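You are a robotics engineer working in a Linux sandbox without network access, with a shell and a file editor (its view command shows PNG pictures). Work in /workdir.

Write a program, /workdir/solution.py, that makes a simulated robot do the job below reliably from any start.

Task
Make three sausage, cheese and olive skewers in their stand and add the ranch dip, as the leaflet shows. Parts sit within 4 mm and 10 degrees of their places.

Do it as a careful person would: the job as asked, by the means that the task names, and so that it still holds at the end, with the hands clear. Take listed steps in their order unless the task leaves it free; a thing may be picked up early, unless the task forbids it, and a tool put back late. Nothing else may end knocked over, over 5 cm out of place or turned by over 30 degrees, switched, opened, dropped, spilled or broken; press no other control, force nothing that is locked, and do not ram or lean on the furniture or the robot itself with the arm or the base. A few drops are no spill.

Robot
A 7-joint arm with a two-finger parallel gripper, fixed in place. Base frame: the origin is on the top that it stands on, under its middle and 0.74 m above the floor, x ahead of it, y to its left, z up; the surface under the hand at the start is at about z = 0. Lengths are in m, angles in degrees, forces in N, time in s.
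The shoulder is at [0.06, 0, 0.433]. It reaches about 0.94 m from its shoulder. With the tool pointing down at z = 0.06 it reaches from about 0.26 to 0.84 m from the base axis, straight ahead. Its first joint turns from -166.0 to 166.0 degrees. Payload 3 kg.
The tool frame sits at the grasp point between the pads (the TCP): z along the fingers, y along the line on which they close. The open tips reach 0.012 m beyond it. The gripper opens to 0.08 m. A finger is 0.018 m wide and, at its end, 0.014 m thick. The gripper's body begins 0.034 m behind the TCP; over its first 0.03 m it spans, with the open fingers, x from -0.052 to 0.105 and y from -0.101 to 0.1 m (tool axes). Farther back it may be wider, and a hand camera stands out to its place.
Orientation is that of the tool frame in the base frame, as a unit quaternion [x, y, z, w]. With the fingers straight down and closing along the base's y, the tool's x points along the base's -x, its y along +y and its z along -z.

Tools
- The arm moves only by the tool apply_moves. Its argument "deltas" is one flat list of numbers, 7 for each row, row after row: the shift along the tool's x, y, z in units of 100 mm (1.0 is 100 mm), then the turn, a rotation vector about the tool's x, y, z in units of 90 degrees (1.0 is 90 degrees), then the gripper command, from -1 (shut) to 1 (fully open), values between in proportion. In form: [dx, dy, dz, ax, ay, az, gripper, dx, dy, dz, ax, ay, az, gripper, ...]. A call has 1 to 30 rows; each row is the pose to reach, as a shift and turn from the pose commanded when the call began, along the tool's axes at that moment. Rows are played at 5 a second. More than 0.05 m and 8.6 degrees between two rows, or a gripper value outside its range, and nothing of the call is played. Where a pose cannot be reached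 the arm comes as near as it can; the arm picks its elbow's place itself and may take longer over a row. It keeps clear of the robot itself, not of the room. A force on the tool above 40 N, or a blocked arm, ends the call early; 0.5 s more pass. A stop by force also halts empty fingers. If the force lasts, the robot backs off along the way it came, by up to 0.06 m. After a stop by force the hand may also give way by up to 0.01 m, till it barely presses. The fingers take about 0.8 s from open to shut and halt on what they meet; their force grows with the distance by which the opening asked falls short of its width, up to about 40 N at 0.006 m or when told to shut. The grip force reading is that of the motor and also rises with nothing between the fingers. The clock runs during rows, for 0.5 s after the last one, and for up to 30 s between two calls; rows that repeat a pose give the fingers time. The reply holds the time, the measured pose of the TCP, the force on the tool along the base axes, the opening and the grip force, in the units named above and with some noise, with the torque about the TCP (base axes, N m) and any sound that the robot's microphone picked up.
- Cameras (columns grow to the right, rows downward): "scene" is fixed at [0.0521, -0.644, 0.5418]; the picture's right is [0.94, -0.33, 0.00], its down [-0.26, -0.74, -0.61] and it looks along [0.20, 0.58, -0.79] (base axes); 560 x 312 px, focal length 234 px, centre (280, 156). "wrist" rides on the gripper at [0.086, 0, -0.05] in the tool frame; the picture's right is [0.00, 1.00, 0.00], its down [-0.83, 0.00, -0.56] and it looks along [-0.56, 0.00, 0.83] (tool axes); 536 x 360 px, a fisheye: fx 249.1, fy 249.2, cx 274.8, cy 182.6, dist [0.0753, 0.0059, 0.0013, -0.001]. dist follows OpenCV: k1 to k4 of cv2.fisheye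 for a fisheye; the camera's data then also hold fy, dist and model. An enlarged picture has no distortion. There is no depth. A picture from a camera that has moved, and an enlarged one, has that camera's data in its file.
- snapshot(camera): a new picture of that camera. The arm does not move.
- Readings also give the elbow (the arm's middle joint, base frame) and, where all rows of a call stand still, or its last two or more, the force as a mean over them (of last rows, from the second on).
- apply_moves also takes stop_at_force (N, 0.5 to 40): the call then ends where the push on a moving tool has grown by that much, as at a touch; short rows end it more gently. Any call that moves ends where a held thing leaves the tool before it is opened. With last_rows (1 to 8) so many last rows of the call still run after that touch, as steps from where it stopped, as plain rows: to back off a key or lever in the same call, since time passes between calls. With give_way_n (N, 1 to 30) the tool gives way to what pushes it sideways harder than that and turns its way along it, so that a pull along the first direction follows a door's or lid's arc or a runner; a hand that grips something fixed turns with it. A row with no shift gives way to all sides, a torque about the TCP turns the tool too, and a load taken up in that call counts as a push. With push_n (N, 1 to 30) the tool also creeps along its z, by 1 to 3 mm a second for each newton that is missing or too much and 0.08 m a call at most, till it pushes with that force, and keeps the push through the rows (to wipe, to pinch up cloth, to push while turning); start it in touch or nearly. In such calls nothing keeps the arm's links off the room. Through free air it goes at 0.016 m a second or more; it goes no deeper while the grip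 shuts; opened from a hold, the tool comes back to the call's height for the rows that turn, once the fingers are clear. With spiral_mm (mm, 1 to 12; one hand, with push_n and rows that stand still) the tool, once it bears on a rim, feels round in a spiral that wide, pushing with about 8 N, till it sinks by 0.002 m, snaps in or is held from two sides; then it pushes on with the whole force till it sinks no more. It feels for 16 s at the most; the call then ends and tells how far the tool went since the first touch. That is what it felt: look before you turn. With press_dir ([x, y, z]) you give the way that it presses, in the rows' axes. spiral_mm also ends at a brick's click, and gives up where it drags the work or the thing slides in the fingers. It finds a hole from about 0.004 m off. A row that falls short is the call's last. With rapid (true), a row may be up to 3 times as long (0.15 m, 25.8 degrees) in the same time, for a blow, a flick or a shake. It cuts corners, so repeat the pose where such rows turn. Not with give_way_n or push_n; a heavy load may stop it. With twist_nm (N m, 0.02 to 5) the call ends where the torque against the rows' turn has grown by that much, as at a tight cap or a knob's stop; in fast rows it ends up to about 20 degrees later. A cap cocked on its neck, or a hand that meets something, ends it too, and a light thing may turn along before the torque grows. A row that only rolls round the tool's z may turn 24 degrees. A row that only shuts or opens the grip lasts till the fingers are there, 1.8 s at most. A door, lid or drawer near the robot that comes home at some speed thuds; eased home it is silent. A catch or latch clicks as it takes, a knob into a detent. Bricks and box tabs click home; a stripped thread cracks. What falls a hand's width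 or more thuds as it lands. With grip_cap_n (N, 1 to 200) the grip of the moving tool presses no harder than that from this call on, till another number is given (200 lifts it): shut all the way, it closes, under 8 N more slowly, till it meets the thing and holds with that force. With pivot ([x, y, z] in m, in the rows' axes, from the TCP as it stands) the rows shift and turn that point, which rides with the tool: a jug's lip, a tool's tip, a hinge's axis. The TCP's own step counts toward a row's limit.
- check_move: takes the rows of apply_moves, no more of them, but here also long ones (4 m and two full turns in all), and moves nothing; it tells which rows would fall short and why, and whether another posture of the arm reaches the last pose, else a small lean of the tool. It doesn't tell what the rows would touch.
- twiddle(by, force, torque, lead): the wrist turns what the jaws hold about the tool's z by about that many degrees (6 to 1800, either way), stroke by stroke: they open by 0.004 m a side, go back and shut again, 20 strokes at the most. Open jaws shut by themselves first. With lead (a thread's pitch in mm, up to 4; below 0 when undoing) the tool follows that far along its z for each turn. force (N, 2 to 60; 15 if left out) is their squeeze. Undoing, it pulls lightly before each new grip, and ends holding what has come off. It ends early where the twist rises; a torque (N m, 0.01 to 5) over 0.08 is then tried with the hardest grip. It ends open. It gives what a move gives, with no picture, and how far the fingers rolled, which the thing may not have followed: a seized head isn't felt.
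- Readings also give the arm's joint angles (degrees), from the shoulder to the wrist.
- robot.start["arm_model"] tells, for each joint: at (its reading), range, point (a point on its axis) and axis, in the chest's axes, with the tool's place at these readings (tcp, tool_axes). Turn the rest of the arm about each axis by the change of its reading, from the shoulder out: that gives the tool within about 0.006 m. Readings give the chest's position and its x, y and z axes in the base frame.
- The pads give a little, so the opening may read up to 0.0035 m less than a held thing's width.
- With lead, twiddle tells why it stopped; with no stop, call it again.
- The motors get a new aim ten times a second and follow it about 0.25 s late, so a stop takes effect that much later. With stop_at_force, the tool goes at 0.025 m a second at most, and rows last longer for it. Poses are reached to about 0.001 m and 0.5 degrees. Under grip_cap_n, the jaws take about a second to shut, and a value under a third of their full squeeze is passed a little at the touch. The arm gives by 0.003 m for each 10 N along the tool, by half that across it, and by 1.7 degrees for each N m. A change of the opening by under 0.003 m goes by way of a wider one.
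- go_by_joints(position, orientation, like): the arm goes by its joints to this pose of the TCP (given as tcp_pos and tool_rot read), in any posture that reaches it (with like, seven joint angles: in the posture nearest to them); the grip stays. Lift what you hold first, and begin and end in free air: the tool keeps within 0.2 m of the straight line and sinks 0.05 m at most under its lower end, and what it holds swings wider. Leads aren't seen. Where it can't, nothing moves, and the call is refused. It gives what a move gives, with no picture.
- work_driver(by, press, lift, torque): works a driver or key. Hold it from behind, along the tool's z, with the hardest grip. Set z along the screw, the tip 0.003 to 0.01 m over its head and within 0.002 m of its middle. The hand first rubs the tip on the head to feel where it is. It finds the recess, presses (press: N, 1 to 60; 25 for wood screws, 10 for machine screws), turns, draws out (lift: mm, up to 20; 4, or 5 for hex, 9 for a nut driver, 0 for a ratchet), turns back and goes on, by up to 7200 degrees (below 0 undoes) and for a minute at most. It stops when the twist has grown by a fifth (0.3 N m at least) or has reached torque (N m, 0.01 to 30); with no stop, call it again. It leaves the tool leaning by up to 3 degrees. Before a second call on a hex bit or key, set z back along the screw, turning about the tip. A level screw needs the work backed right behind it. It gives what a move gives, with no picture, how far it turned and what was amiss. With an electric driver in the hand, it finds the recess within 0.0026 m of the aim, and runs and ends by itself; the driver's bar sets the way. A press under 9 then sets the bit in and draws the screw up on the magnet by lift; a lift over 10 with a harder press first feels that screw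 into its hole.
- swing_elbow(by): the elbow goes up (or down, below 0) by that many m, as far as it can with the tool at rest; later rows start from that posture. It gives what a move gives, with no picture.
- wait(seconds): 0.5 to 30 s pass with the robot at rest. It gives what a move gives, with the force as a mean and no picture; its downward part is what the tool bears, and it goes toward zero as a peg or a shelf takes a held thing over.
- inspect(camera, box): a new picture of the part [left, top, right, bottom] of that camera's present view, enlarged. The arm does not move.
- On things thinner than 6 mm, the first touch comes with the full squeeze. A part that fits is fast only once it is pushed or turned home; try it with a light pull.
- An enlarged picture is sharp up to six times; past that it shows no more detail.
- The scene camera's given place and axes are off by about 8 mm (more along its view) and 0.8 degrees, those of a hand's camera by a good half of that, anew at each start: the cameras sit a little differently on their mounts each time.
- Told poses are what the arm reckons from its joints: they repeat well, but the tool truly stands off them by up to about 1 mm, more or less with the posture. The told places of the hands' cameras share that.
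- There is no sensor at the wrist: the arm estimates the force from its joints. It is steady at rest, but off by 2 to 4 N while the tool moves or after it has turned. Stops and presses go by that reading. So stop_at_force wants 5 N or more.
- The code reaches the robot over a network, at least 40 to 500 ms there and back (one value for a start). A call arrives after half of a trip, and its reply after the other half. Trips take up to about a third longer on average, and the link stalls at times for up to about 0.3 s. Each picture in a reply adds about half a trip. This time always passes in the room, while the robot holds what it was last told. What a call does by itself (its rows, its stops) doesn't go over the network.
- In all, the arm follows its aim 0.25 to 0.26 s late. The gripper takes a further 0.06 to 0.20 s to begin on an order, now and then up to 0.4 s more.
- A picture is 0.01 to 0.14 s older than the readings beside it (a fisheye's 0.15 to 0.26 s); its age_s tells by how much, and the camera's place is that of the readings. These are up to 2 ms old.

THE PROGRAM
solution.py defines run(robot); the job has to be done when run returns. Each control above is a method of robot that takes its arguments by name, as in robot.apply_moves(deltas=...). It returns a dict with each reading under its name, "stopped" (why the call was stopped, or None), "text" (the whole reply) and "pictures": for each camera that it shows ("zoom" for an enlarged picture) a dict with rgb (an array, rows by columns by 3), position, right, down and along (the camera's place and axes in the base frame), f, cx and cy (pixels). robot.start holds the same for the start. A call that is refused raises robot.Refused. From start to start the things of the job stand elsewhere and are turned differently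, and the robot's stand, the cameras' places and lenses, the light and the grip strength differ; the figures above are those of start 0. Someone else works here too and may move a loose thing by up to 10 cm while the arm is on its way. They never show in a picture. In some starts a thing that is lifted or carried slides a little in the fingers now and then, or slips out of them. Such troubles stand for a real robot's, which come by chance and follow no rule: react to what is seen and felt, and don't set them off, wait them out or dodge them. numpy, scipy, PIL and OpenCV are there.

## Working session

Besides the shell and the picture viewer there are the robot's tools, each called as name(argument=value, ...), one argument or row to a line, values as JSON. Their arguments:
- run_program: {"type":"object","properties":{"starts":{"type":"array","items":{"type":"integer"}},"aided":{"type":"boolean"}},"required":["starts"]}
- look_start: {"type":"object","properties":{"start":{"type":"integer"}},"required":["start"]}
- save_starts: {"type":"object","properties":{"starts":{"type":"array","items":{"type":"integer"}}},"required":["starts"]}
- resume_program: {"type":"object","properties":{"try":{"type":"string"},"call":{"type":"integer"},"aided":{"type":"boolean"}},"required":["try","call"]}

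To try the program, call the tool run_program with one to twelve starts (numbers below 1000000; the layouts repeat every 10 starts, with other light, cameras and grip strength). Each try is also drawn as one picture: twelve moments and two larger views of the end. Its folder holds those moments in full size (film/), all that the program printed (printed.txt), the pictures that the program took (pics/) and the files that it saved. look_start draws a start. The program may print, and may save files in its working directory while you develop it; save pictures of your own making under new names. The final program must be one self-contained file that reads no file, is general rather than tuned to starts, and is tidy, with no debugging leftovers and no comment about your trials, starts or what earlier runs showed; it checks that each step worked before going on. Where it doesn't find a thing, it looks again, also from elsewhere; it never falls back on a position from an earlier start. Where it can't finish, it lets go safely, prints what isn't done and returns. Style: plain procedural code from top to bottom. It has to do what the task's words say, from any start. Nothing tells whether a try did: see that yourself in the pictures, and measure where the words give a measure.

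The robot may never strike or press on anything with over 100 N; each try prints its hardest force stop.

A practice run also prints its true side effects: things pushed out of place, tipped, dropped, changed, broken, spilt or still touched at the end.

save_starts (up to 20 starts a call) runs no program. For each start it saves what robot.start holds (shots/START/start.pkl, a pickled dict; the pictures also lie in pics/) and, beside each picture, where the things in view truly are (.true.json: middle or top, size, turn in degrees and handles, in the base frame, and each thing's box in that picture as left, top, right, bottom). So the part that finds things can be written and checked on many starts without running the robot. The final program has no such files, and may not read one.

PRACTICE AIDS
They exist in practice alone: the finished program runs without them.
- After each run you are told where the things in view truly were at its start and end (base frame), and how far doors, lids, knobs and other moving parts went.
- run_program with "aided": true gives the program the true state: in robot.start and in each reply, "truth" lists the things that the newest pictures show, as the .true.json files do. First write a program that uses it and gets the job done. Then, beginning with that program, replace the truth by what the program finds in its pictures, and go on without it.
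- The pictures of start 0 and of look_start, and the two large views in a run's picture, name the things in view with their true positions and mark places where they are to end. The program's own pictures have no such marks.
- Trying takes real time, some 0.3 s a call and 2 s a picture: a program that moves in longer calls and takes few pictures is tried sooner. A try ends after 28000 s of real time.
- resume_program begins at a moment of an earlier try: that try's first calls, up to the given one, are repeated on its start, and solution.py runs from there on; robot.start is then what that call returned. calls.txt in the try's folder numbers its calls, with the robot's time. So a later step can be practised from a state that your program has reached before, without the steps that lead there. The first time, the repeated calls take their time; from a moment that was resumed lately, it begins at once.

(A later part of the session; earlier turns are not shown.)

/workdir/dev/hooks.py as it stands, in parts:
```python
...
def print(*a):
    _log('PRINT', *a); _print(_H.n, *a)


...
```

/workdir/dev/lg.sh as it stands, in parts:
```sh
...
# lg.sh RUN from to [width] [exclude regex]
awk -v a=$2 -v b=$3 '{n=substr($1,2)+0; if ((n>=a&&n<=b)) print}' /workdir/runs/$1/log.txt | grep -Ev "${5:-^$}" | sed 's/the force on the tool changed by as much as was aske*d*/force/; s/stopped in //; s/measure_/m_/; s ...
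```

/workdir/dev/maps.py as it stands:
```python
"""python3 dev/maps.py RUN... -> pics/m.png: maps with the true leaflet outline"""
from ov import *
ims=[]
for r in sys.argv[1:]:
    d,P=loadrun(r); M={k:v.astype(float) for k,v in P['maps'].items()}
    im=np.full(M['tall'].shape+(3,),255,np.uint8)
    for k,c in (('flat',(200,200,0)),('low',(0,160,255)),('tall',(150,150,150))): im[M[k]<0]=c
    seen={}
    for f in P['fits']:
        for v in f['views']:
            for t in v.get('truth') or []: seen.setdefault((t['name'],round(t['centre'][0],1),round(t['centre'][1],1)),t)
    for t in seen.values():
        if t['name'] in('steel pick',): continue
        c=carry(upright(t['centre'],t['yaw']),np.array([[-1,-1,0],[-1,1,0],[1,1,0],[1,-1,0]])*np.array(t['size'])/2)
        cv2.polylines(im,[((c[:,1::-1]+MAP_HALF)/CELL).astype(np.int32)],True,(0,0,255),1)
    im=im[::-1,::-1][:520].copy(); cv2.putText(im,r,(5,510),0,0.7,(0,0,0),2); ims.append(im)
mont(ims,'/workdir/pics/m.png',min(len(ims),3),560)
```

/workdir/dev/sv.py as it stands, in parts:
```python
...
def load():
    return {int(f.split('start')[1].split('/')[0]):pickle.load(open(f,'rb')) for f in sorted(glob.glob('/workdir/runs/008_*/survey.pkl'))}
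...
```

```bash
cd /workdir; cat dev/x_pot.py; cat dev/hooks.py; wc -l runs/029_start59/log.txt; ls runs/029_start59
```

```text
# ---- dev: drop the pot so that it tips
ORDER = ('pot',)
review = lambda: None
_PD = SimpleNamespace(n=0)
_deliver2 = deliver


def deliver():
    if arm.load.kind == 'pot' and _PD.n < 3:
        _PD.n += 1
        for cost, pose in table_spots(arm.load, arm.held)[:10]:
            polar = to_polar(pose); polar[2] += (0.05, 0.11, 0.08)[_PD.n - 1]; polar[4] += (55, 35, 45)[_PD.n - 1]
            if travel(from_polar(polar)):
                thing = let_go(0.07); thing.failures = -1
                thing.pose = upright(np.r_[thing.pose[0][:2], 0.01])
                _log('INJECTED POT DROP')
                raise Trouble('injected')
    _deliver2()


# ======== development hooks (not part of the final program)
import time as _time, pickle as _pickle, os as _os, traceback as _tb
_H = SimpleNamespace(n=0, truth={}, fits=[], t0=_time.process_time(), clock=0, last=None, joints=None, pic=0)
_NAMES = {'tip': 'steel pick', 'sausage': 'sausage slice', 'cheese': 'cheese cube', 'olive': 'green olive', 'pot': 'ranch pot', 'stand': 'skewer stand', 'rest': 'pick rest', 'pick': 'steel pick', 'ends': 'steel pick'}


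def _log(*a):
    with open('log.txt', 'a') as f: _print(f'[{_H.n} {_H.clock:.0f}s]', *a, file=f)


import builtins as _b
_print = _b.print


def print(*a):
    _log('PRINT', *a); _print(_H.n, *a)


class _Robot:
    def __init__(self, robot):
        self.r = robot; self.Refused = robot.Refused; self.start = robot.start if 'arm_model' in robot.start else _pickle.load(open('/workdir/shots/0/start.pkl', 'rb'))

    def __getattr__(self, name):
        def call(**kw):
            _H.n += 1
            try:
                r = getattr(self.r, name)(**kw)
            except Exception as e:
                _log('REFUSED', name, str(e)[:200]); raise
            _H.clock = r.get('clock', _H.clock)
            if 'joint angles' in r: _H.joints = r['joint angles']
            for p in (r.get('pictures') or {}).values():
                p['call'] = _H.n; p['pic'] = _H.pic; _H.pic += 1; p['truth'] = r.get('truth')
            if name == 'go_by_joints': _log('  BY JOINTS', np.round(kw['like']), r['joint angles'], np.round(kw['position'], 3))
            if r.get('stopped'): _log('  stop:', r['stopped'][:70], r.get('tcp_pos'), 'F', r.get('force'), 'gap', r.get('finger_gap'))
            if name == 'check_move' and 'fall short' in r['text']: _log('  check:', r['text'][:160].replace('\n', ' '), _H.joints)
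            for l in r.get('text', '').split('\n'):
                if l.lower().startswith(('sound', 'heard')): _log('  ', l)
            return r
        return call


_fit0 = fit


def fit(shape, pose, views, shift, tilt=(0, 0, 0), pivot=(0, 0, 0), in_hand=False, rounds=12, frame=np.eye(3)):
    out = _fit0(shape, pose, views, shift, tilt, pivot, in_hand, rounds, frame)
    kind = [k for k, v in SHAPES.items() if v is shape]
    kind = kind[0] if kind else '?'
    caller = _tb.extract_stack()[-2].name
    if views and caller not in ('spot_block',) and not (np.size(shift) == 1 and shift == 0):
        _H.fits.append(dict(kind=kind, pose=pose, out=out, shift=shift, tilt=tilt, pivot=pivot, in_hand=in_hand, rounds=rounds, mount=arm.mount, slack=arm.slack, caller=caller,
                            views=[{k: v[k] for k in v if k not in ('rgb', 'edges', 'free', 'tones')} for v in views]))
        w = chain(views[-1]['tool'], out[0]) if in_hand else out[0]
        e = ''
        T = [t for t in views[-1].get('truth') or [] if t['name'] == _NAMES.get(kind)]
        if T:
            t = min(T, key=lambda t: np.linalg.norm(w[0] - t['centre']))
            e = f"err {np.round((w[0] - t['centre']) * 1000, 1)} true yaw {t['yaw']} tilt {t['tilt']}"
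        _H.last = f'fit#{len(_H.fits) - 1} s={out[1]:.2f} t {angle_between(w[1][:, 2], UP):.1f} ' + e; _H.fits[-1]['text'] = _H.last
        if caller not in ('measure_fallen', 'fitted', 'spot_fallen') and not (caller == 'measure_held' and rounds == 14) and caller not in ('<listcomp>', '<genexpr>', 'calibrate') and not (caller == 'measure_piece' and np.size(shift) == 3) and not (caller == 'fit_pick' and rounds == 16):
            _log(f"fit#{len(_H.fits) - 1} {caller} {kind}{' hand' if in_hand else ''} s={out[1]:.2f} at {np.round(out[0][0], 4)} d={np.linalg.norm(out[0][0] - pose[0]) * 1000:.1f} yaw {heading(w[1][:, 0]):.0f} tilt {angle_between(w[1][:, 2], UP):.1f}", e)
    return out


def _wrap(name, after=None):
    f = globals()[name]

    def g(*a, **k):
        out = f(*a, **k)
        if after: after(out, *a)
        return out
    globals()[name] = g


_best = lambda n: ' | '.join(max(fs, key=lambda f: f['out'][1])['text'] for fs in (_H.fits[-n:-n // 2], _H.fits[-n // 2:]))
_P = lambda pose: np.round(to_polar(pose), 3).tolist()
_wrap('calibrate', lambda out: _log('calibrated', out, np.round((arm.mount[0] - arm.told_mount[0]) * 1000, 1), np.round(turn_vector(arm.told_mount, arm.mount), 2)))
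_wrap('grasps', lambda out, t: _log('GRASPS', t.kind, np.round(t.pose[0], 3), len(out), np.round(out[:2], 3).tolist()))
_wrap('fallen_grasps', lambda out, t: _log('FALLEN GRASPS', np.round(t.pose[0], 3), 'axis', np.round(t.pose[1][:, 2], 2), len(out), np.round(out[:2], 3).tolist()))
_wrap('spot_fallen', lambda out, *a: _log('SPOT FALLEN', [np.round(o[0], 3).tolist() for o in out]))
_wrap('measure_fallen', lambda out, *a: _log('FALLEN', out and (np.round(out[0], 4), round(angle_between(out[1][:, 2], UP))), _best(16)))
_wrap('set_down', lambda out: _log('SET DOWN', _P(arm.pose)))
_wrap('measure_held_pick', lambda out, *a: _log('HELD', np.round(carry(arm.held, UP * -0.0525), 4), _H.last))
_wrap('carry_over', lambda out: _log('OVER', np.round(out, 4), _P(arm.pose), _H.joints))
_wrap('settle', lambda out, pose, point: _log('settle miss', np.round((carry(arm.pose, point) - carry(pose, point)) * 1000, 1)))
_wrap('take', lambda out, t: _log('TOOK', t.kind, _P(arm.pose), _H.joints, arm.gap))
_wrap('let_go', lambda out, o: _log('LET GO', out.kind, np.round(out.pose[0], 4), 'tcp z', round(arm.pose[0][2], 4)))
_wrap('prepare', lambda out: _log('things', [(t.kind, *np.round(t.pose[0][:2], 3).tolist()) for t in world.things]))
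_wrap('fit_seated', lambda out, k, p: _log('SEATED', k, out is not None, max(_H.fits[-(4 if k == 'cheese' else 1):], key=lambda f: f['out'][1])['text']))
_run0 = run


def run(robot):
    try:
        _run0(_Robot(robot))
    finally:
        _log('cpu', round(_time.process_time() - _H.t0), 'joints', _H.joints)
        _pickle.dump(dict(fits=_H.fits, maps={k: v.astype(np.float16) for k, v in getattr(world, 'maps', {}).items()}, mount=arm.mount, told=arm.told_mount), open('fits.pkl', 'wb'))
462 runs/029_start59/log.txt
calls.txt
film
film.png
fits.pkl
log.txt
pics
printed.txt
solution.py
```

```bash
cd /workdir; grep -vE "BY JOINTS|^\[[0-9]+ [0-9]+s\] fit#[0-9]+ measure_piece" runs/029_start59/log.txt | sed 's/the force on the tool changed by as much as was aske*d*/force/; s/stopped in //; s/measure_/m_/; s/  */ /g; s/^\[\([0-9]*\) [0-9]*s\]/\1/; s/true yaw [-0-9.]* //; s/ yaw -*[0-9]* tilt/ t/' | cut -c1-170 | head -130
```

```text
44 calibrated True [ 1.6 -1.2 -4.8] [-0.32 -0.28 0.34]
44 things [('rest', 0.156, -0.306), ('pick', 0.166, -0.345), ('pick', 0.156, -0.306), ('pick', 0.145, -0.268), ('sausage', 0.38, -0.278), ('sausage', 0.432, -0.168), ('sa
49 GRASPS pot [ 0.387 -0.667 0.02 ] 40 [[60.0, 10.0, 0.0, 0.0], [300.0, -10.0, 0.0, 0.0]]
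52 fit#27 m_again pot s=0.61 at [ 0.3872 -0.6677 0.0198] d=0.3 t 0.0 err [ 0.2 0.3 -0.2] tilt 0
52 fit#28 m_again pot s=0.66 at [ 0.387 -0.6677 0.0198] d=0.2 t 0.0 err [ 0. 0.3 -0.2] tilt 0
57 fit#31 m_held pot hand s=0.55 at [-0.0014 0.0007 0.0191] d=0.0 t 0.8 err [-0.5 0.8 -0.4] tilt 1
57 TOOK pot [-63.366, 0.739, 0.082, 123.348, 9.72, -0.087] [-55.6, 61.8, -8.6, 77.1, -1.2, 36.5, -118.4] 0.0497
61 LET GO pot [ 0.2291 -0.2565 0.0782] tcp z 0.0877
61 INJECTED POT DROP
61 PRINT Trouble: injected.
70 GRASPS pot [ 0.204 -0.244 0.02 ] 40 [[240.0, 0.0, 0.0, 0.0], [240.0, -10.0, 0.0, 0.0]]
73 fit#47 m_again pot s=0.61 at [ 0.2038 -0.2442 0.0197] d=0.7 t 0.0 err [ 0.8 0.8 -0.3] tilt 0
73 fit#48 m_again pot s=0.65 at [ 0.2039 -0.2442 0.0197] d=0.1 t 0.0 err [ 0.9 0.8 -0.3] tilt 0
78 fit#51 m_held pot hand s=0.62 at [-0.0007 0.0009 0.0187] d=0.0 t 0.2 err [-0.3 0.8 -0.5] tilt 0
78 TOOK pot [-59.531, 0.284, 0.081, -60.467, 0.198, 0.115] [-72.8, 28.1, 20.9, 166.1, 37.3, -15.8, 29.6] 0.049
81 heard: thud
81 LET GO pot [ 0.2471 -0.2532 0.1313] tcp z 0.1469
81 INJECTED POT DROP
81 PRINT Trouble: injected.
144 GRASPS pot [ 0.343 -0.271 0.023] 41 [[31.476, -26.0, 0.0, -0.008], [31.476, -26.0, 0.004, 0.0]]
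147 fit#106 m_again pot s=0.44 at [ 0.3427 -0.2711 0.0227] d=0.6 t 85.0 err [ 0.7 0.9 -0.3] tilt 85
147 fit#107 m_again pot s=0.35 at [ 0.3421 -0.2715 0.0227] d=0.7 t 85.0 err [ 0.1 0.5 -0.3] tilt 85
152 fit#110 m_held pot hand s=0.53 at [0.0009 0.002 0.0091] d=0.0 t 93.7 err [ 1.6 1.6 -2.8] tilt 85
152 TOOK pot [-46.93, 0.395, 0.068, 78.357, -25.702, 0.09] [-101.6, 43.3, 38.5, 150.2, 4.4, -1.0, -106.1] 0.0482
157 LET GO pot [ 0.2426 -0.2632 0.0251] tcp z 0.0337
158 SET DOWN [-54.953, 0.331, 0.102, 179.572, -24.89, 0.025]
164 GRASPS pot [ 0.241 -0.258 0.023] 40 [[136.789, -26.0, 0.0, 0.0], [136.789, -26.0, 0.0, -0.008]]
168 fit#126 m_again pot s=0.42 at [ 0.2408 -0.2577 0.0232] d=0.1 t 85.0 err [-0.2 1.3 0.2] tilt 85
168 fit#127 m_again pot s=0.32 at [ 0.242 -0.2594 0.0232] d=2.0 t 85.0 err [ 1. -0.4 0.2] tilt 85
173 fit#130 m_held pot hand s=0.48 at [-0.0036 0.0013 0.0087] d=0.0 t 84.9 err [ 0.4 0.4 -0.1] tilt 85
173 TOOK pot [-54.28, 0.337, 0.068, 190.964, -25.937, 0.109] [-57.5, 29.6, 3.2, 144.7, -12.4, 31.8, -179.0] 0.0468
179 LET GO pot [0.5579 0.0422 0.0236] tcp z 0.0299
180 SET DOWN [3.346, 0.509, 0.098, 121.34, -25.105, -0.144]
193 GRASPS pot [0.559 0.043 0.023] 40 [[119.34, -13.0, 0.0, -0.008], [119.34, -13.0, 0.004, 0.008]]
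197 fit#185 m_again pot s=0.42 at [0.5589 0.043 0.0221] d=1.2 t 85.0 err [-0.1 1. -0.9] tilt 85
197 fit#186 m_again pot s=0.29 at [0.559 0.0428 0.0221] d=0.2 t 85.0 err [ 0. 0.8 -0.9] tilt 85
202 fit#195 m_held pot hand s=0.41 at [-0. 0.0017 0.0053] d=0.0 t 81.1 err [-0.5 1.2 -1.2] tilt 85
202 TOOK pot [4.277, 0.512, 0.069, 114.902, -12.919, -0.007] [-1.2, 38.5, 4.3, 124.7, 21.8, 24.2, -137.4] 0.0479
207 LET GO pot [0.5588 0.0421 0.0263] tcp z 0.0311
208 SET DOWN [3.868, 0.507, 0.099, 121.262, -24.741, -0.038]
221 GRASPS pot [0.548 0.045 0.023] 40 [[122.357, -13.0, 0.0, 0.0], [122.357, -26.0, 0.0, -0.008]]
225 fit#247 m_again pot s=0.39 at [0.5479 0.0452 0.0222] d=1.2 t 85.0 err [-0.1 1.2 -0.8] tilt 85
225 fit#248 m_again pot s=0.28 at [0.5479 0.0447 0.0222] d=0.5 t 85.0 err [-0.1 0.7 -0.8] tilt 85
230 fit#257 m_held pot hand s=0.45 at [-0.0009 0.0007 0.0076] d=0.0 t 99.8 err [-0.9 2.3 -2.9] tilt 85
230 TOOK pot [4.138, 0.495, 0.07, 118.451, -13.212, 0.031] [12.8, 37.7, -8.0, 126.2, 38.2, 27.7, -152.2] 0.0472
235 LET GO pot [0.5582 0.0421 0.0236] tcp z 0.0301
236 SET DOWN [3.563, 0.507, 0.098, 121.105, -25.174, 0.019]
236 PRINT Trouble: no good hold of the pot was found.
251 GRASPS pot [0.555 0.048 0.024] 40 [[124.562, -26.0, 0.004, -0.008], [124.562, -13.0, 0.0, 0.0]]
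255 fit#309 m_again pot s=0.38 at [0.5553 0.0476 0.0223] d=1.3 t 85.0 err [ 0.3 0.6 -0.7] tilt 85
255 fit#310 m_again pot s=0.29 at [0.5543 0.0479 0.0223] d=1.1 t 85.0 err [-0.7 0.9 -0.7] tilt 85
260 fit#313 m_held pot hand s=0.49 at [0.0023 0.0024 0.0122] d=0.2 t 91.9 err [-1.7 3.2 -2.6] tilt 84
260 TOOK pot [4.054, 0.513, 0.071, 120.468, -26.073, -0.141] [-15.9, 42.3, 14.7, 117.9, 17.0, 38.5, -143.1] 0.0482
265 LET GO pot [0.5584 0.042 0.0253] tcp z 0.0374
266 SET DOWN [3.76, 0.508, 0.105, 120.732, -25.099, 0.162]
270 GRASPS pot [0.561 0.039 0.02 ] 40 [[121.325, -13.0, 0.0, 0.0], [121.325, -13.0, 0.0, 0.008]]
273 fit#332 m_again pot s=0.34 at [0.5598 0.0378 0.0225] d=2.7 t 85.0 err [-0.2 0.8 -0.5] tilt 85
273 fit#333 m_again pot s=0.35 at [0.5601 0.0373 0.0225] d=0.6 t 85.0 err [ 0.1 0.3 -0.5] tilt 85
278 fit#342 m_held pot hand s=0.42 at [-0.0013 0.0011 0.0071] d=0.0 t 80.2 err [-1.2 1.6 -1.5] tilt 85
278 TOOK pot [3.271, 0.506, 0.069, 118.028, -13.161, 0.023] [-8.1, 38.5, 9.1, 125.9, 13.9, 23.6, -134.9] 0.0472
283 LET GO pot [0.558 0.0423 0.0261] tcp z 0.0321
284 SET DOWN [3.664, 0.507, 0.1, 121.337, -25.069, -0.372]
297 GRASPS pot [0.55 0.046 0.024] 40 [[127.065, -26.0, 0.004, 0.0], [127.065, -26.0, 0.0, 0.0]]
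301 fit#397 m_again pot s=0.37 at [0.5503 0.0452 0.0222] d=1.8 t 85.0 err [ 0.3 1.2 -0.8] tilt 84
301 fit#398 m_again pot s=0.35 at [0.5504 0.0449 0.0222] d=0.3 t 85.0 err [ 0.4 0.9 -0.8] tilt 84
306 fit#401 m_held pot hand s=0.50 at [0.0015 0.0006 0.0116] d=0.0 t 91.2 err [-0.1 2.3 -1.1] tilt 84
306 TOOK pot [3.29, 0.504, 0.071, 123.749, -25.947, 0.277] [-29.5, 44.8, 26.1, 119.5, 0.1, 37.7, -134.3] 0.0472
311 LET GO pot [0.5582 0.0422 0.0246] tcp z 0.0357
312 SET DOWN [3.671, 0.506, 0.104, 120.908, -25.011, 0.088]
316 GRASPS pot [0.56 0.045 0.02 ] 40 [[123.961, -26.0, 0.0, 0.0], [123.961, -26.0, 0.0, -0.008]]
319 fit#420 m_again pot s=0.37 at [0.5594 0.0429 0.0226] d=3.0 t 85.0 err [-0.6 0.9 -0.4] tilt 85
319 fit#421 m_again pot s=0.41 at [0.5599 0.0423 0.0226] d=0.8 t 85.0 err [-0.1 0.3 -0.4] tilt 85
324 fit#424 m_held pot hand s=0.44 at [-0.001 0.0013 0.0082] d=0.3 t 90.6 err [-1.3 2.3 -1.3] tilt 84
324 TOOK pot [2.993, 0.511, 0.068, 121.011, -26.0, 0.346] [-28.6, 45.5, 25.1, 118.3, 2.3, 37.1, -133.4] 0.0472
329 LET GO pot [0.5586 0.0415 0.0246] tcp z 0.0316
330 SET DOWN [3.635, 0.508, 0.1, 121.367, -24.95, 0.098]
330 PRINT Trouble: no good hold of the pot was found.
336 GRASPS pot [0.554 0.04 0.02 ] 40 [[126.427, -26.0, 0.0, -0.008], [126.427, -26.0, 0.004, -0.008]]
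339 fit#443 m_again pot s=0.37 at [0.5526 0.0384 0.0223] d=2.7 t 85.0 err [-0.4 1.4 -0.7] tilt 85
339 fit#444 m_again pot s=0.37 at [0.5526 0.0384 0.0223] d=0.0 t 85.0 err [-0.4 1.4 -0.7] tilt 85
344 fit#447 m_held pot hand s=0.51 at [0.0012 0.0018 0.0055] d=0.0 t 84.3 err [ 0.3 1.5 -0.4] tilt 84
344 TOOK pot [2.981, 0.511, 0.067, 123.524, -26.146, 0.242] [-15.0, 42.7, 12.9, 117.1, 16.8, 39.8, -145.3] 0.0479
349 LET GO pot [0.5584 0.0421 0.0231] tcp z 0.0286
350 SET DOWN [3.94, 0.506, 0.096, 120.639, -25.011, 0.088]
363 GRASPS pot [0.561 0.043 0.024] 40 [[118.708, -13.0, 0.0, 0.008], [118.708, -13.0, 0.004, -0.008]]
367 fit#502 m_again pot s=0.42 at [0.561 0.0432 0.0229] d=1.1 t 85.0 err [-0. 1.2 -0.1] tilt 85
367 fit#503 m_again pot s=0.35 at [0.5611 0.0426 0.0229] d=0.6 t 85.0 err [ 0.1 0.6 -0.1] tilt 85
372 fit#512 m_held pot hand s=0.42 at [-0.0004 0.0006 0.0065] d=0.0 t 80.8 err [-1. 1.7 -0.9] tilt 85
372 TOOK pot [3.5, 0.5, 0.07, 115.109, -13.082, 0.018] [8.6, 37.6, -4.8, 126.0, 35.1, 26.3, -147.0] 0.0475
377 LET GO pot [0.558 0.0419 0.026 ] tcp z 0.0318
378 SET DOWN [3.715, 0.506, 0.1, 121.275, -24.851, 0.047]
411 PRINT Trouble: no pot could be made out.
417 GRASPS pot [0.561 0.054 0.024] 40 [[125.777, -26.0, 0.0, 0.008], [125.777, -26.0, 0.0, -0.008]]
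421 fit#675 m_again pot s=0.42 at [0.5613 0.054 0.0224] d=1.4 t 85.0 err [ 0.3 1. -0.6] tilt 84
421 fit#676 m_again pot s=0.35 at [0.5613 0.0538 0.0224] d=0.1 t 85.0 err [ 0.3 0.8 -0.6] tilt 84
426 fit#679 m_held pot hand s=0.59 at [ 0.0019 -0.0009 0.0061] d=0.1 t 88.3 err [-0.3 1.6 -0.5] tilt 85
426 TOOK pot [3.759, 0.508, 0.067, 122.358, -26.006, 0.384] [-50.3, 58.3, 45.0, 117.0, -32.4, 42.7, -111.7] 0.0479
431 LET GO pot [0.5582 0.0423 0.0234] tcp z 0.0297
432 SET DOWN [3.894, 0.504, 0.098, 120.641, -24.865, -0.115]
447 GRASPS pot [0.56 0.044 0.024] 40 [[129.633, -26.0, 0.0, 0.0], [129.633, -13.0, 0.0, 0.0]]
451 fit#734 m_again pot s=0.44 at [0.5602 0.0436 0.0225] d=1.1 t 85.1 err [ 0.2 0.6 -0.5] tilt 85
451 fit#735 m_again pot s=0.38 at [0.5603 0.0434 0.0225] d=0.1 t 85.1 err [ 0.3 0.4 -0.5] tilt 85
456 fit#738 m_held pot hand s=0.50 at [0.0001 0.0009 0.0077] d=0.0 t 86.7 err [-0.5 1.4 -1. ] tilt 82
456 TOOK pot [3.172, 0.513, 0.067, 126.475, -26.052, -0.274] [-34.9, 48.9, 31.3, 116.5, -9.3, 39.9, -130.4] 0.0472
461 LET GO pot [0.5582 0.0426 0.0229] tcp z 0.03
462 SET DOWN [3.757, 0.507, 0.098, 120.767, -25.016, -0.162]
467 GRASPS pot [0.558 0.042 0.024] 40 [[124.006, -26.0, 0.0, -0.008], [124.006, -13.0, 0.0, 0.0]]
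470 fit#757 m_again pot s=0.35 at [0.5591 0.0435 0.0228] d=2.2 t 85.0 err [ 0.1 0.5 -0.2] tilt 85
470 fit#758 m_again pot s=0.36 at [0.5589 0.0436 0.0228] d=0.2 t 85.0 err [-0.1 0.6 -0.2] tilt 85
475 fit#761 m_held pot hand s=0.45 at [0.0013 0.0024 0.0076] d=2.3 t 87.7 err [-1.4 2.4 -1.1] tilt 85
475 TOOK pot [3.543, 0.518, 0.068, 120.52, -25.949, -0.089] [-10.9, 42.5, 9.6, 116.5, 22.4, 39.6, -146.6] 0.0482
480 LET GO pot [0.5587 0.0424 0.0242] tcp z 0.0316
481 SET DOWN [3.912, 0.507, 0.099, 121.04, -25.223, 0.114]
495 GRASPS pot [0.561 0.041 0.024] 40 [[120.173, -13.0, 0.0, 0.0], [120.173, -13.0, 0.004, 0.008]]
499 fit#816 m_again pot s=0.42 at [0.5604 0.0406 0.0225] d=1.6 t 85.0 err [ 0.4 0.6 -0.5] tilt 85
499 fit#817 m_again pot s=0.35 at [0.5605 0.0403 0.0225] d=0.3 t 85.0 err [ 0.5 0.3 -0.5] tilt 85
504 fit#826 m_held pot hand s=0.43 at [-0.0013 0.0006 0.0066] d=0.0 t 79.9 err [-0.4 2. -2. ] tilt 84
504 TOOK pot [3.619, 0.507, 0.07, 116.601, -13.066, 0.09] [4.0, 38.1, -0.8, 125.0, 28.7, 25.8, -143.8] 0.0472
509 LET GO pot [0.5582 0.042 0.0259] tcp z 0.0315
510 SET DOWN [3.611, 0.507, 0.1, 120.98, -25.11, 0.14]
510 PRINT Trouble: no good hold of the pot was found.
524 GRASPS pot [0.555 0.049 0.023] 40 [[123.897, -13.0, 0.0, 0.0], [123.897, -26.0, 0.0, -0.008]]
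528 fit#878 m_again pot s=0.40 at [0.5553 0.0486 0.0225] d=0.9 t 85.0 err [ 0.3 0.6 -0.5] tilt 85
528 fit#879 m_again pot s=0.30 at [0.5553 0.0482 0.0225] d=0.3 t 85.0 err [ 0.3 0.2 -0.5] tilt 85
533 fit#888 m_held pot hand s=0.43 at [-0.0002 0.001 0.0077] d=0.0 t 101.1 err [-1.1 1.7 -3. ] tilt 85
533 TOOK pot [4.53, 0.503, 0.07, 119.249, -13.002, 0.043] [-2.2, 37.8, 5.3, 126.2, 19.1, 24.2, -139.6] 0.0472
538 LET GO pot [0.5581 0.0424 0.0237] tcp z 0.0303
539 SET DOWN [3.722, 0.507, 0.099, 121.29, -24.799, 0.146]
543 GRASPS pot [0.549 0.045 0.024] 40 [[125.836, -26.0, 0.0, -0.008], [125.836, -26.0, 0.0, 0.0]]
546 fit#907 m_again pot s=0.36 at [0.5505 0.0461 0.0225] d=2.2 t 85.0 err [-0.5 1.1 -0.5] tilt 85
```

View /workdir/runs/029_start59/film.png

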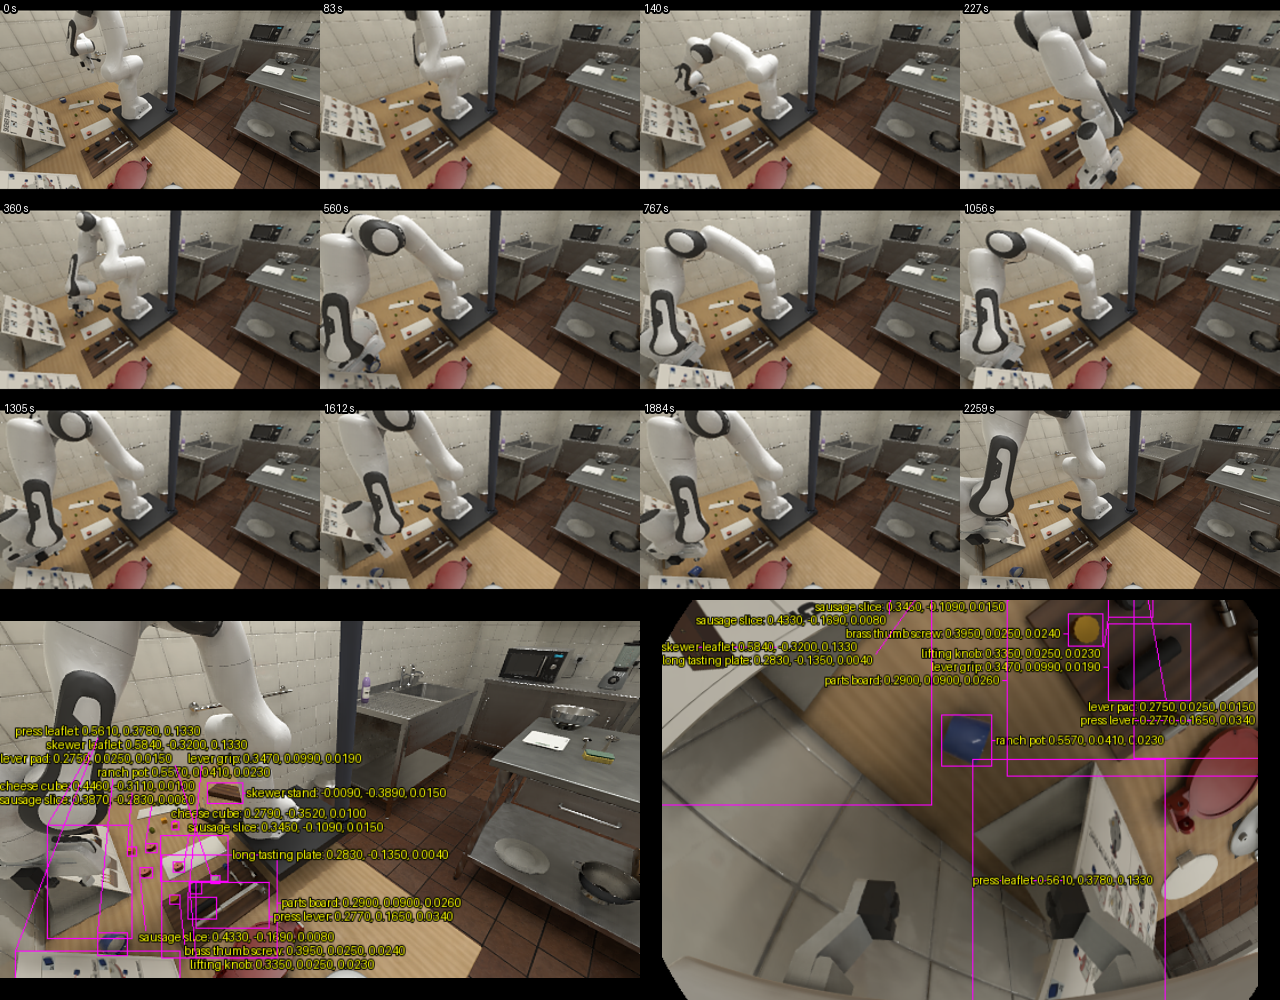

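```bash
cd /workdir; cat > /tmp/q.py <<'E'
import pickle, numpy as np
d=pickle.load(open('runs/029_start59/fits.pkl','rb'))
last=None
for f in d['fits']:
    for v in f['views']:
        for t in v.get('truth') or []:
            if 'leaflet' in t['name'] and 'press' in t['name']:
                k=(tuple(np.round(t['centre'],3)),t['yaw'])
                if k!=last: print(v['call'],k,t.get('size')); last=k
E
python3 /tmp/q.py; grep -E "stop:|heard|REFUSED" runs/029_start59/log.txt | cut -c1-200 | head -40; python3 dev/maps.py 029_start59
```

```text
184 ((np.float64(0.584), np.float64(0.325), np.float64(0.133)), -90.0) [0.42, 0.193, 0.265]
255 ((np.float64(0.551), np.float64(0.346), np.float64(0.133)), -97.0) [0.42, 0.193, 0.265]
301 ((np.float64(0.548), np.float64(0.352), np.float64(0.133)), -96.0) [0.42, 0.193, 0.265]
382 ((np.float64(0.553), np.float64(0.358), np.float64(0.133)), -95.0) [0.42, 0.193, 0.265]
592 ((np.float64(0.561), np.float64(0.378), np.float64(0.133)), -93.0) [0.42, 0.193, 0.265]
[81 210s]    heard: thud
[555 1287s]   stop: stopped in row 8: the force on the tool changed by as much as was aske [0.5607, 0.0411, 0.0296] F [1.8, 0.8, 1.1] gap 0.0475
```

View /workdir/pics/m.png

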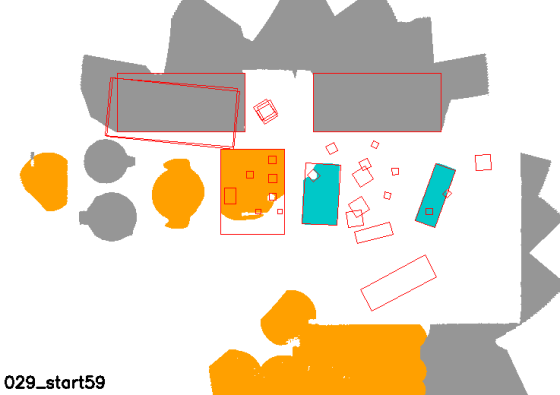

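```bash
cd /workdir; cat dev/maps.py; sed -n '178,256p' runs/029_start59/calls.txt | cut -c1-160 | head -90; grep "BY JOINTS" runs/029_start59/log.txt | head -20
```

```text
"""python3 dev/maps.py RUN... -> pics/m.png: maps with the true leaflet outline"""
from ov import *
ims=[]
for r in sys.argv[1:]:
    d,P=loadrun(r); M={k:v.astype(float) for k,v in P['maps'].items()}
    im=np.full(M['tall'].shape+(3,),255,np.uint8)
    for k,c in (('flat',(200,200,0)),('low',(0,160,255)),('tall',(150,150,150))): im[M[k]<0]=c
    seen={}
    for f in P['fits']:
        for v in f['views']:
            for t in v.get('truth') or []: seen.setdefault((t['name'],round(t['centre'][0],1),round(t['centre'][1],1)),t)
    for t in seen.values():
        if t['name'] in('steel pick',): continue
        c=carry(upright(t['centre'],t['yaw']),np.array([[-1,-1,0],[-1,1,0],[1,1,0],[1,-1,0]])*np.array(t['size'])/2)
        cv2.polylines(im,[((c[:,1::-1]+MAP_HALF)/CELL).astype(np.int32)],True,(0,0,255),1)
    im=im[::-1,::-1][:520].copy(); cv2.putText(im,r,(5,510),0,0.7,(0,0,0),2); ims.append(im)
mont(ims,'/workdir/pics/m.png',min(len(ims),3),560)
178 432.4 s apply_moves
179 434.1 s apply_moves
180 437.4 s apply_moves
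181 437.8 s check_move
182 441.7 s apply_moves
183 442.0 s snapshot
184 442.7 s inspect
185 445.4 s check_move
186 448.2 s apply_moves
187 448.6 s snapshot
188 449.2 s inspect
189 452.5 s check_move
190 456.9 s apply_moves
191 461.4 s apply_moves
192 461.7 s snapshot
193 462.3 s inspect
194 466.3 s check_move
195 471.4 s apply_moves
196 476.5 s apply_moves
197 476.8 s inspect
198 479.5 s apply_moves
199 483.2 s apply_moves
200 486.4 s apply_moves
201 488.7 s apply_moves
202 489.1 s inspect
203 493.1 s check_move
204 495.0 s apply_moves
205 497.9 s apply_moves
206 500.5 s apply_moves
207 502.1 s apply_moves
208 505.4 s apply_moves
209 505.9 s check_move
210 509.8 s apply_moves
211 510.2 s snapshot
212 510.8 s inspect
213 513.4 s check_move
214 516.3 s apply_moves
215 516.7 s snapshot
216 517.3 s inspect
217 520.2 s check_move
218 524.7 s apply_moves
219 529.1 s apply_moves
220 529.5 s snapshot
221 530.1 s inspect
222 534.4 s check_move
223 539.5 s apply_moves
224 544.5 s apply_moves
225 544.9 s inspect
226 547.6 s apply_moves
227 551.2 s apply_moves
228 553.7 s apply_moves
229 556.0 s apply_moves
230 556.4 s inspect
231 559.6 s check_move
232 561.5 s apply_moves
233 564.3 s apply_moves
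234 567.0 s apply_moves
235 568.6 s apply_moves
236 571.9 s apply_moves
237 574.8 s apply_moves
238 576.4 s go_by_joints
239 576.9 s check_move
240 580.8 s apply_moves
241 581.3 s snapshot
242 581.9 s inspect
243 585.4 s check_move
244 588.3 s apply_moves
245 588.6 s snapshot
246 589.2 s inspect
247 591.7 s check_move
248 596.1 s apply_moves
249 600.6 s apply_moves
250 601.0 s snapshot
251 601.6 s inspect
252 604.9 s check_move
253 609.4 s apply_moves
254 613.8 s apply_moves
255 614.2 s inspect
256 616.7 s apply_moves
[24 60s]   BY JOINTS [ 25.  -4.  -0. 136.  -0.  73.   0.] [23.4, -3.6, 1.6, 136.2, 0.0, 73.4, 0.3] [0.413 0.165 0.33 ]
[29 73s]   BY JOINTS [-100.   20.   -0.  130.   -0.   60.    0.] [-97.0, 20.0, -2.9, 129.7, 1.1, 60.6, -0.8] [-0.013 -0.416  0.189]
[45 124s]   BY JOINTS [-100.   12.    0.  157.    0.    1. -180.] [-103.5, 12.2, 2.0, 157.3, -4.6, 0.3, -177.0] [-0.015 -0.415  0.174]
[63 172s]   BY JOINTS [-42.  37.  -2. 125. -16.  82.  -7.] [-40.7, 37.4, -3.7, 124.7, -15.8, 81.4, -7.8] [ 0.244 -0.264  0.128]
[82 211s]   BY JOINTS [-71.  14.   6. 152.  37.  44.  16.] [-68.3, 14.3, 3.5, 152.2, 37.8, 44.1, 16.1] [ 0.242 -0.262  0.147]
[93 236s]   BY JOINTS [ 95.  11. -17. 152. -45.  13. 100.] [92.8, 10.6, -14.9, 151.9, -45.9, 13.1, 100.1] [0.132 0.422 0.185]
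[103 254s]   BY JOINTS [ 95.  11. -17. 152. -46.  13. 100.] [93.4, 10.8, -14.8, 151.7, -45.7, 13.3, 100.2] [0.128 0.423 0.185]
[159 377s]   BY JOINTS [ -55.   18.    0.  147.    0.   40. -180.] [-55.4, 18.4, 0.5, 146.7, -0.2, 40.0, -179.5] [ 0.26  -0.285  0.132]
[238 576s]   BY JOINTS [  -9.   31.    8.  123.   23.   44. -146.] [-10.5, 31.1, 9.2, 122.6, 21.8, 44.4, -144.8] [0.566 0.032 0.138]
[332 789s]   BY JOINTS [  -9.   31.    8.  123.   23.   45. -146.] [-10.5, 31.0, 9.2, 122.5, 21.7, 44.6, -144.5] [0.567 0.032 0.14 ]
[391 921s]   BY JOINTS [-19.  30.  22. 146.  19.  -7. -56.] [-18.2, 30.2, 22.3, 145.9, 21.9, -7.0, -57.7] [0.526 0.031 0.113]
[433 1008s]   BY JOINTS [  -9.   22.    7.  134.   26.   42. -149.] [-10.0, 22.1, 8.7, 134.5, 25.6, 41.5, -148.2] [0.513 0.031 0.158]
[438 1019s]   BY JOINTS [-20.  31.  23. 146.  19.  -7. -56.] [-20.0, 30.7, 22.3, 146.1, 18.6, -7.4, -55.5] [0.526 0.022 0.111]
[463 1078s]   BY JOINTS [ -10.   30.    8.  128.   25.   41. -148.] [-11.1, 29.7, 9.7, 127.6, 23.6, 40.8, -146.9] [0.54  0.031 0.128]
[486 1129s]   BY JOINTS [-21.  31.  23. 146.  19.  -7. -56.] [-20.0, 30.5, 22.6, 145.9, 20.9, -7.1, -57.0] [0.526 0.021 0.111]
[588 1372s]   BY JOINTS [  8.  -5.   2. 160.  76.  10. -98.] [10.7, -5.3, 0.0, 159.9, 76.9, 10.2, -98.7] [0.459 0.026 0.252]
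[621 1445s]   BY JOINTS [  -9.   31.    8.  123.   23.   44. -146.] [-10.4, 30.7, 9.3, 123.0, 21.9, 44.2, -144.8] [0.566 0.033 0.14 ]
[690 1600s]   BY JOINTS [  4.  28.   0. 137.   0.  15. -46.] [3.1, 27.9, 0.4, 136.9, -1.1, 15.2, -45.3] [0.548 0.032 0.118]
[716 1661s]   BY JOINTS [  -9.   31.    8.  123.   23.   44. -145.] [-10.3, 31.2, 9.3, 122.8, 22.1, 43.8, -144.7] [0.566 0.034 0.137]
[747 1724s]   BY JOINTS [-20.  30.  23. 147.  19.  -8. -56.] [-19.9, 29.9, 23.1, 147.3, 19.9, -7.7, -56.4] [0.519 0.028 0.113]
```

```bash
cd /workdir; cat dev/scene.py; ls runs | tr '\n' ' '; python3 dev/maps.py 023_start40 023_start41 022_start42 024_start43 023_start44 024_start45 028_start56 023_start47 024_start48; ls dev
```

```text
import sys,re
sys.path.insert(0,'/workdir/dev')
from ov import *
read_model(pickle.load(open('/workdir/shots/0/start.pkl','rb')))
RUNS={0:'016_start0',1:'015_start21',2:'016_start2',3:'015_start23',4:'015_start24',5:'015_start25',6:'015_start26',7:'015_start27',8:'015_start28',9:'015_start29'}
def scene(run):
    d,P=loadrun(run); world.maps={k:v.astype(float) for k,v in P['maps'].items()}; world.things=[]; arm.load=None; arm.mount=P['mount']; arm.slack=0.0012
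    L=[l for l in open(d+'/log.txt') if ' things ' in l][0]; T=eval(L[L.index('things')+7:])
    world.stand=new_thing('stand',[f for f in P['fits'] if f['kind']=='stand'][11]['out'][0])
    world.stand.pose=upright(np.r_[world.stand.pose[0][:2],0.015],heading(world.stand.pose[1][:,0]))
    world.rest=new_thing('rest',[f for f in P['fits'] if f['kind']=='rest'][0]['out'][0])
    for k,x,y in T:
        if k=='pick': new_thing(k,upright((x,y,0.0575)),world.rest)
        elif k not in('stand','rest'): new_thing(k,upright((x,y,SIZE[k][2]/2+floor_height(np.array([x,y,0])))))
    return d,P
002_start1 003_start0 004_start8 005_start8 006_start8 007_start8 008_start0 008_start1 008_start12 008_start13 008_start15 008_start17 008_start18 008_start4 008_start6 008_start9 009_start2 010_start2 011_start2 012_start20 012_start21 012_start22 012_start23 012_start24 013_start0 014_start0 015_start21 015_start23 015_start24 015_start25 015_start26 015_start27 015_start28 015_start29 016_start0 016_start2 016_start3 016_start4 016_start6 016_start9 017_start0 017_start4 017_start9 018_start0 018_start4 018_start9 019_start30 019_start31 019_start35 019_start36 019_start39 021_start32 021_start33 021_start34 021_start36 021_start37 021_start38 022_start32 022_start42 023_start40 023_start41 023_start44 023_start47 024_start43 024_start45 024_start48 025_start51 025_start52 025_start53 025_start55 026_start53 026_start54 027_start45 027_start48 028_start56 028_start57 029_start56 029_start59 build.py
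cls.py
e1.py
e2.py
e3.py
e4.py
e5.py
ed.py
emu.py
hooks.py
lg.sh
lib0.py
maps.py
meas.py
mont.py
ov.py
scene.py
sol_012.py
sol_015.py
src_015
src_019
src_021
src_024
sv.py
t1.py
t10.py
t11.py
t12.py
t13.py
t14.py
t15.py
t16.py
t2.py
t20.py
t21.py
t22.py
t23.py
t24.py
t25.py
t26.py
t27.py
t28.py
t29.py
t3.py
t4.py
t5.py
t6.py
t7.py
t8.py
t9.py
x_dropdata.py
x_edge.py
x_food.py
x_inject.py
x_picks.py
x_posture.py
x_pot.py
x_spin.py
x_wall.py
```

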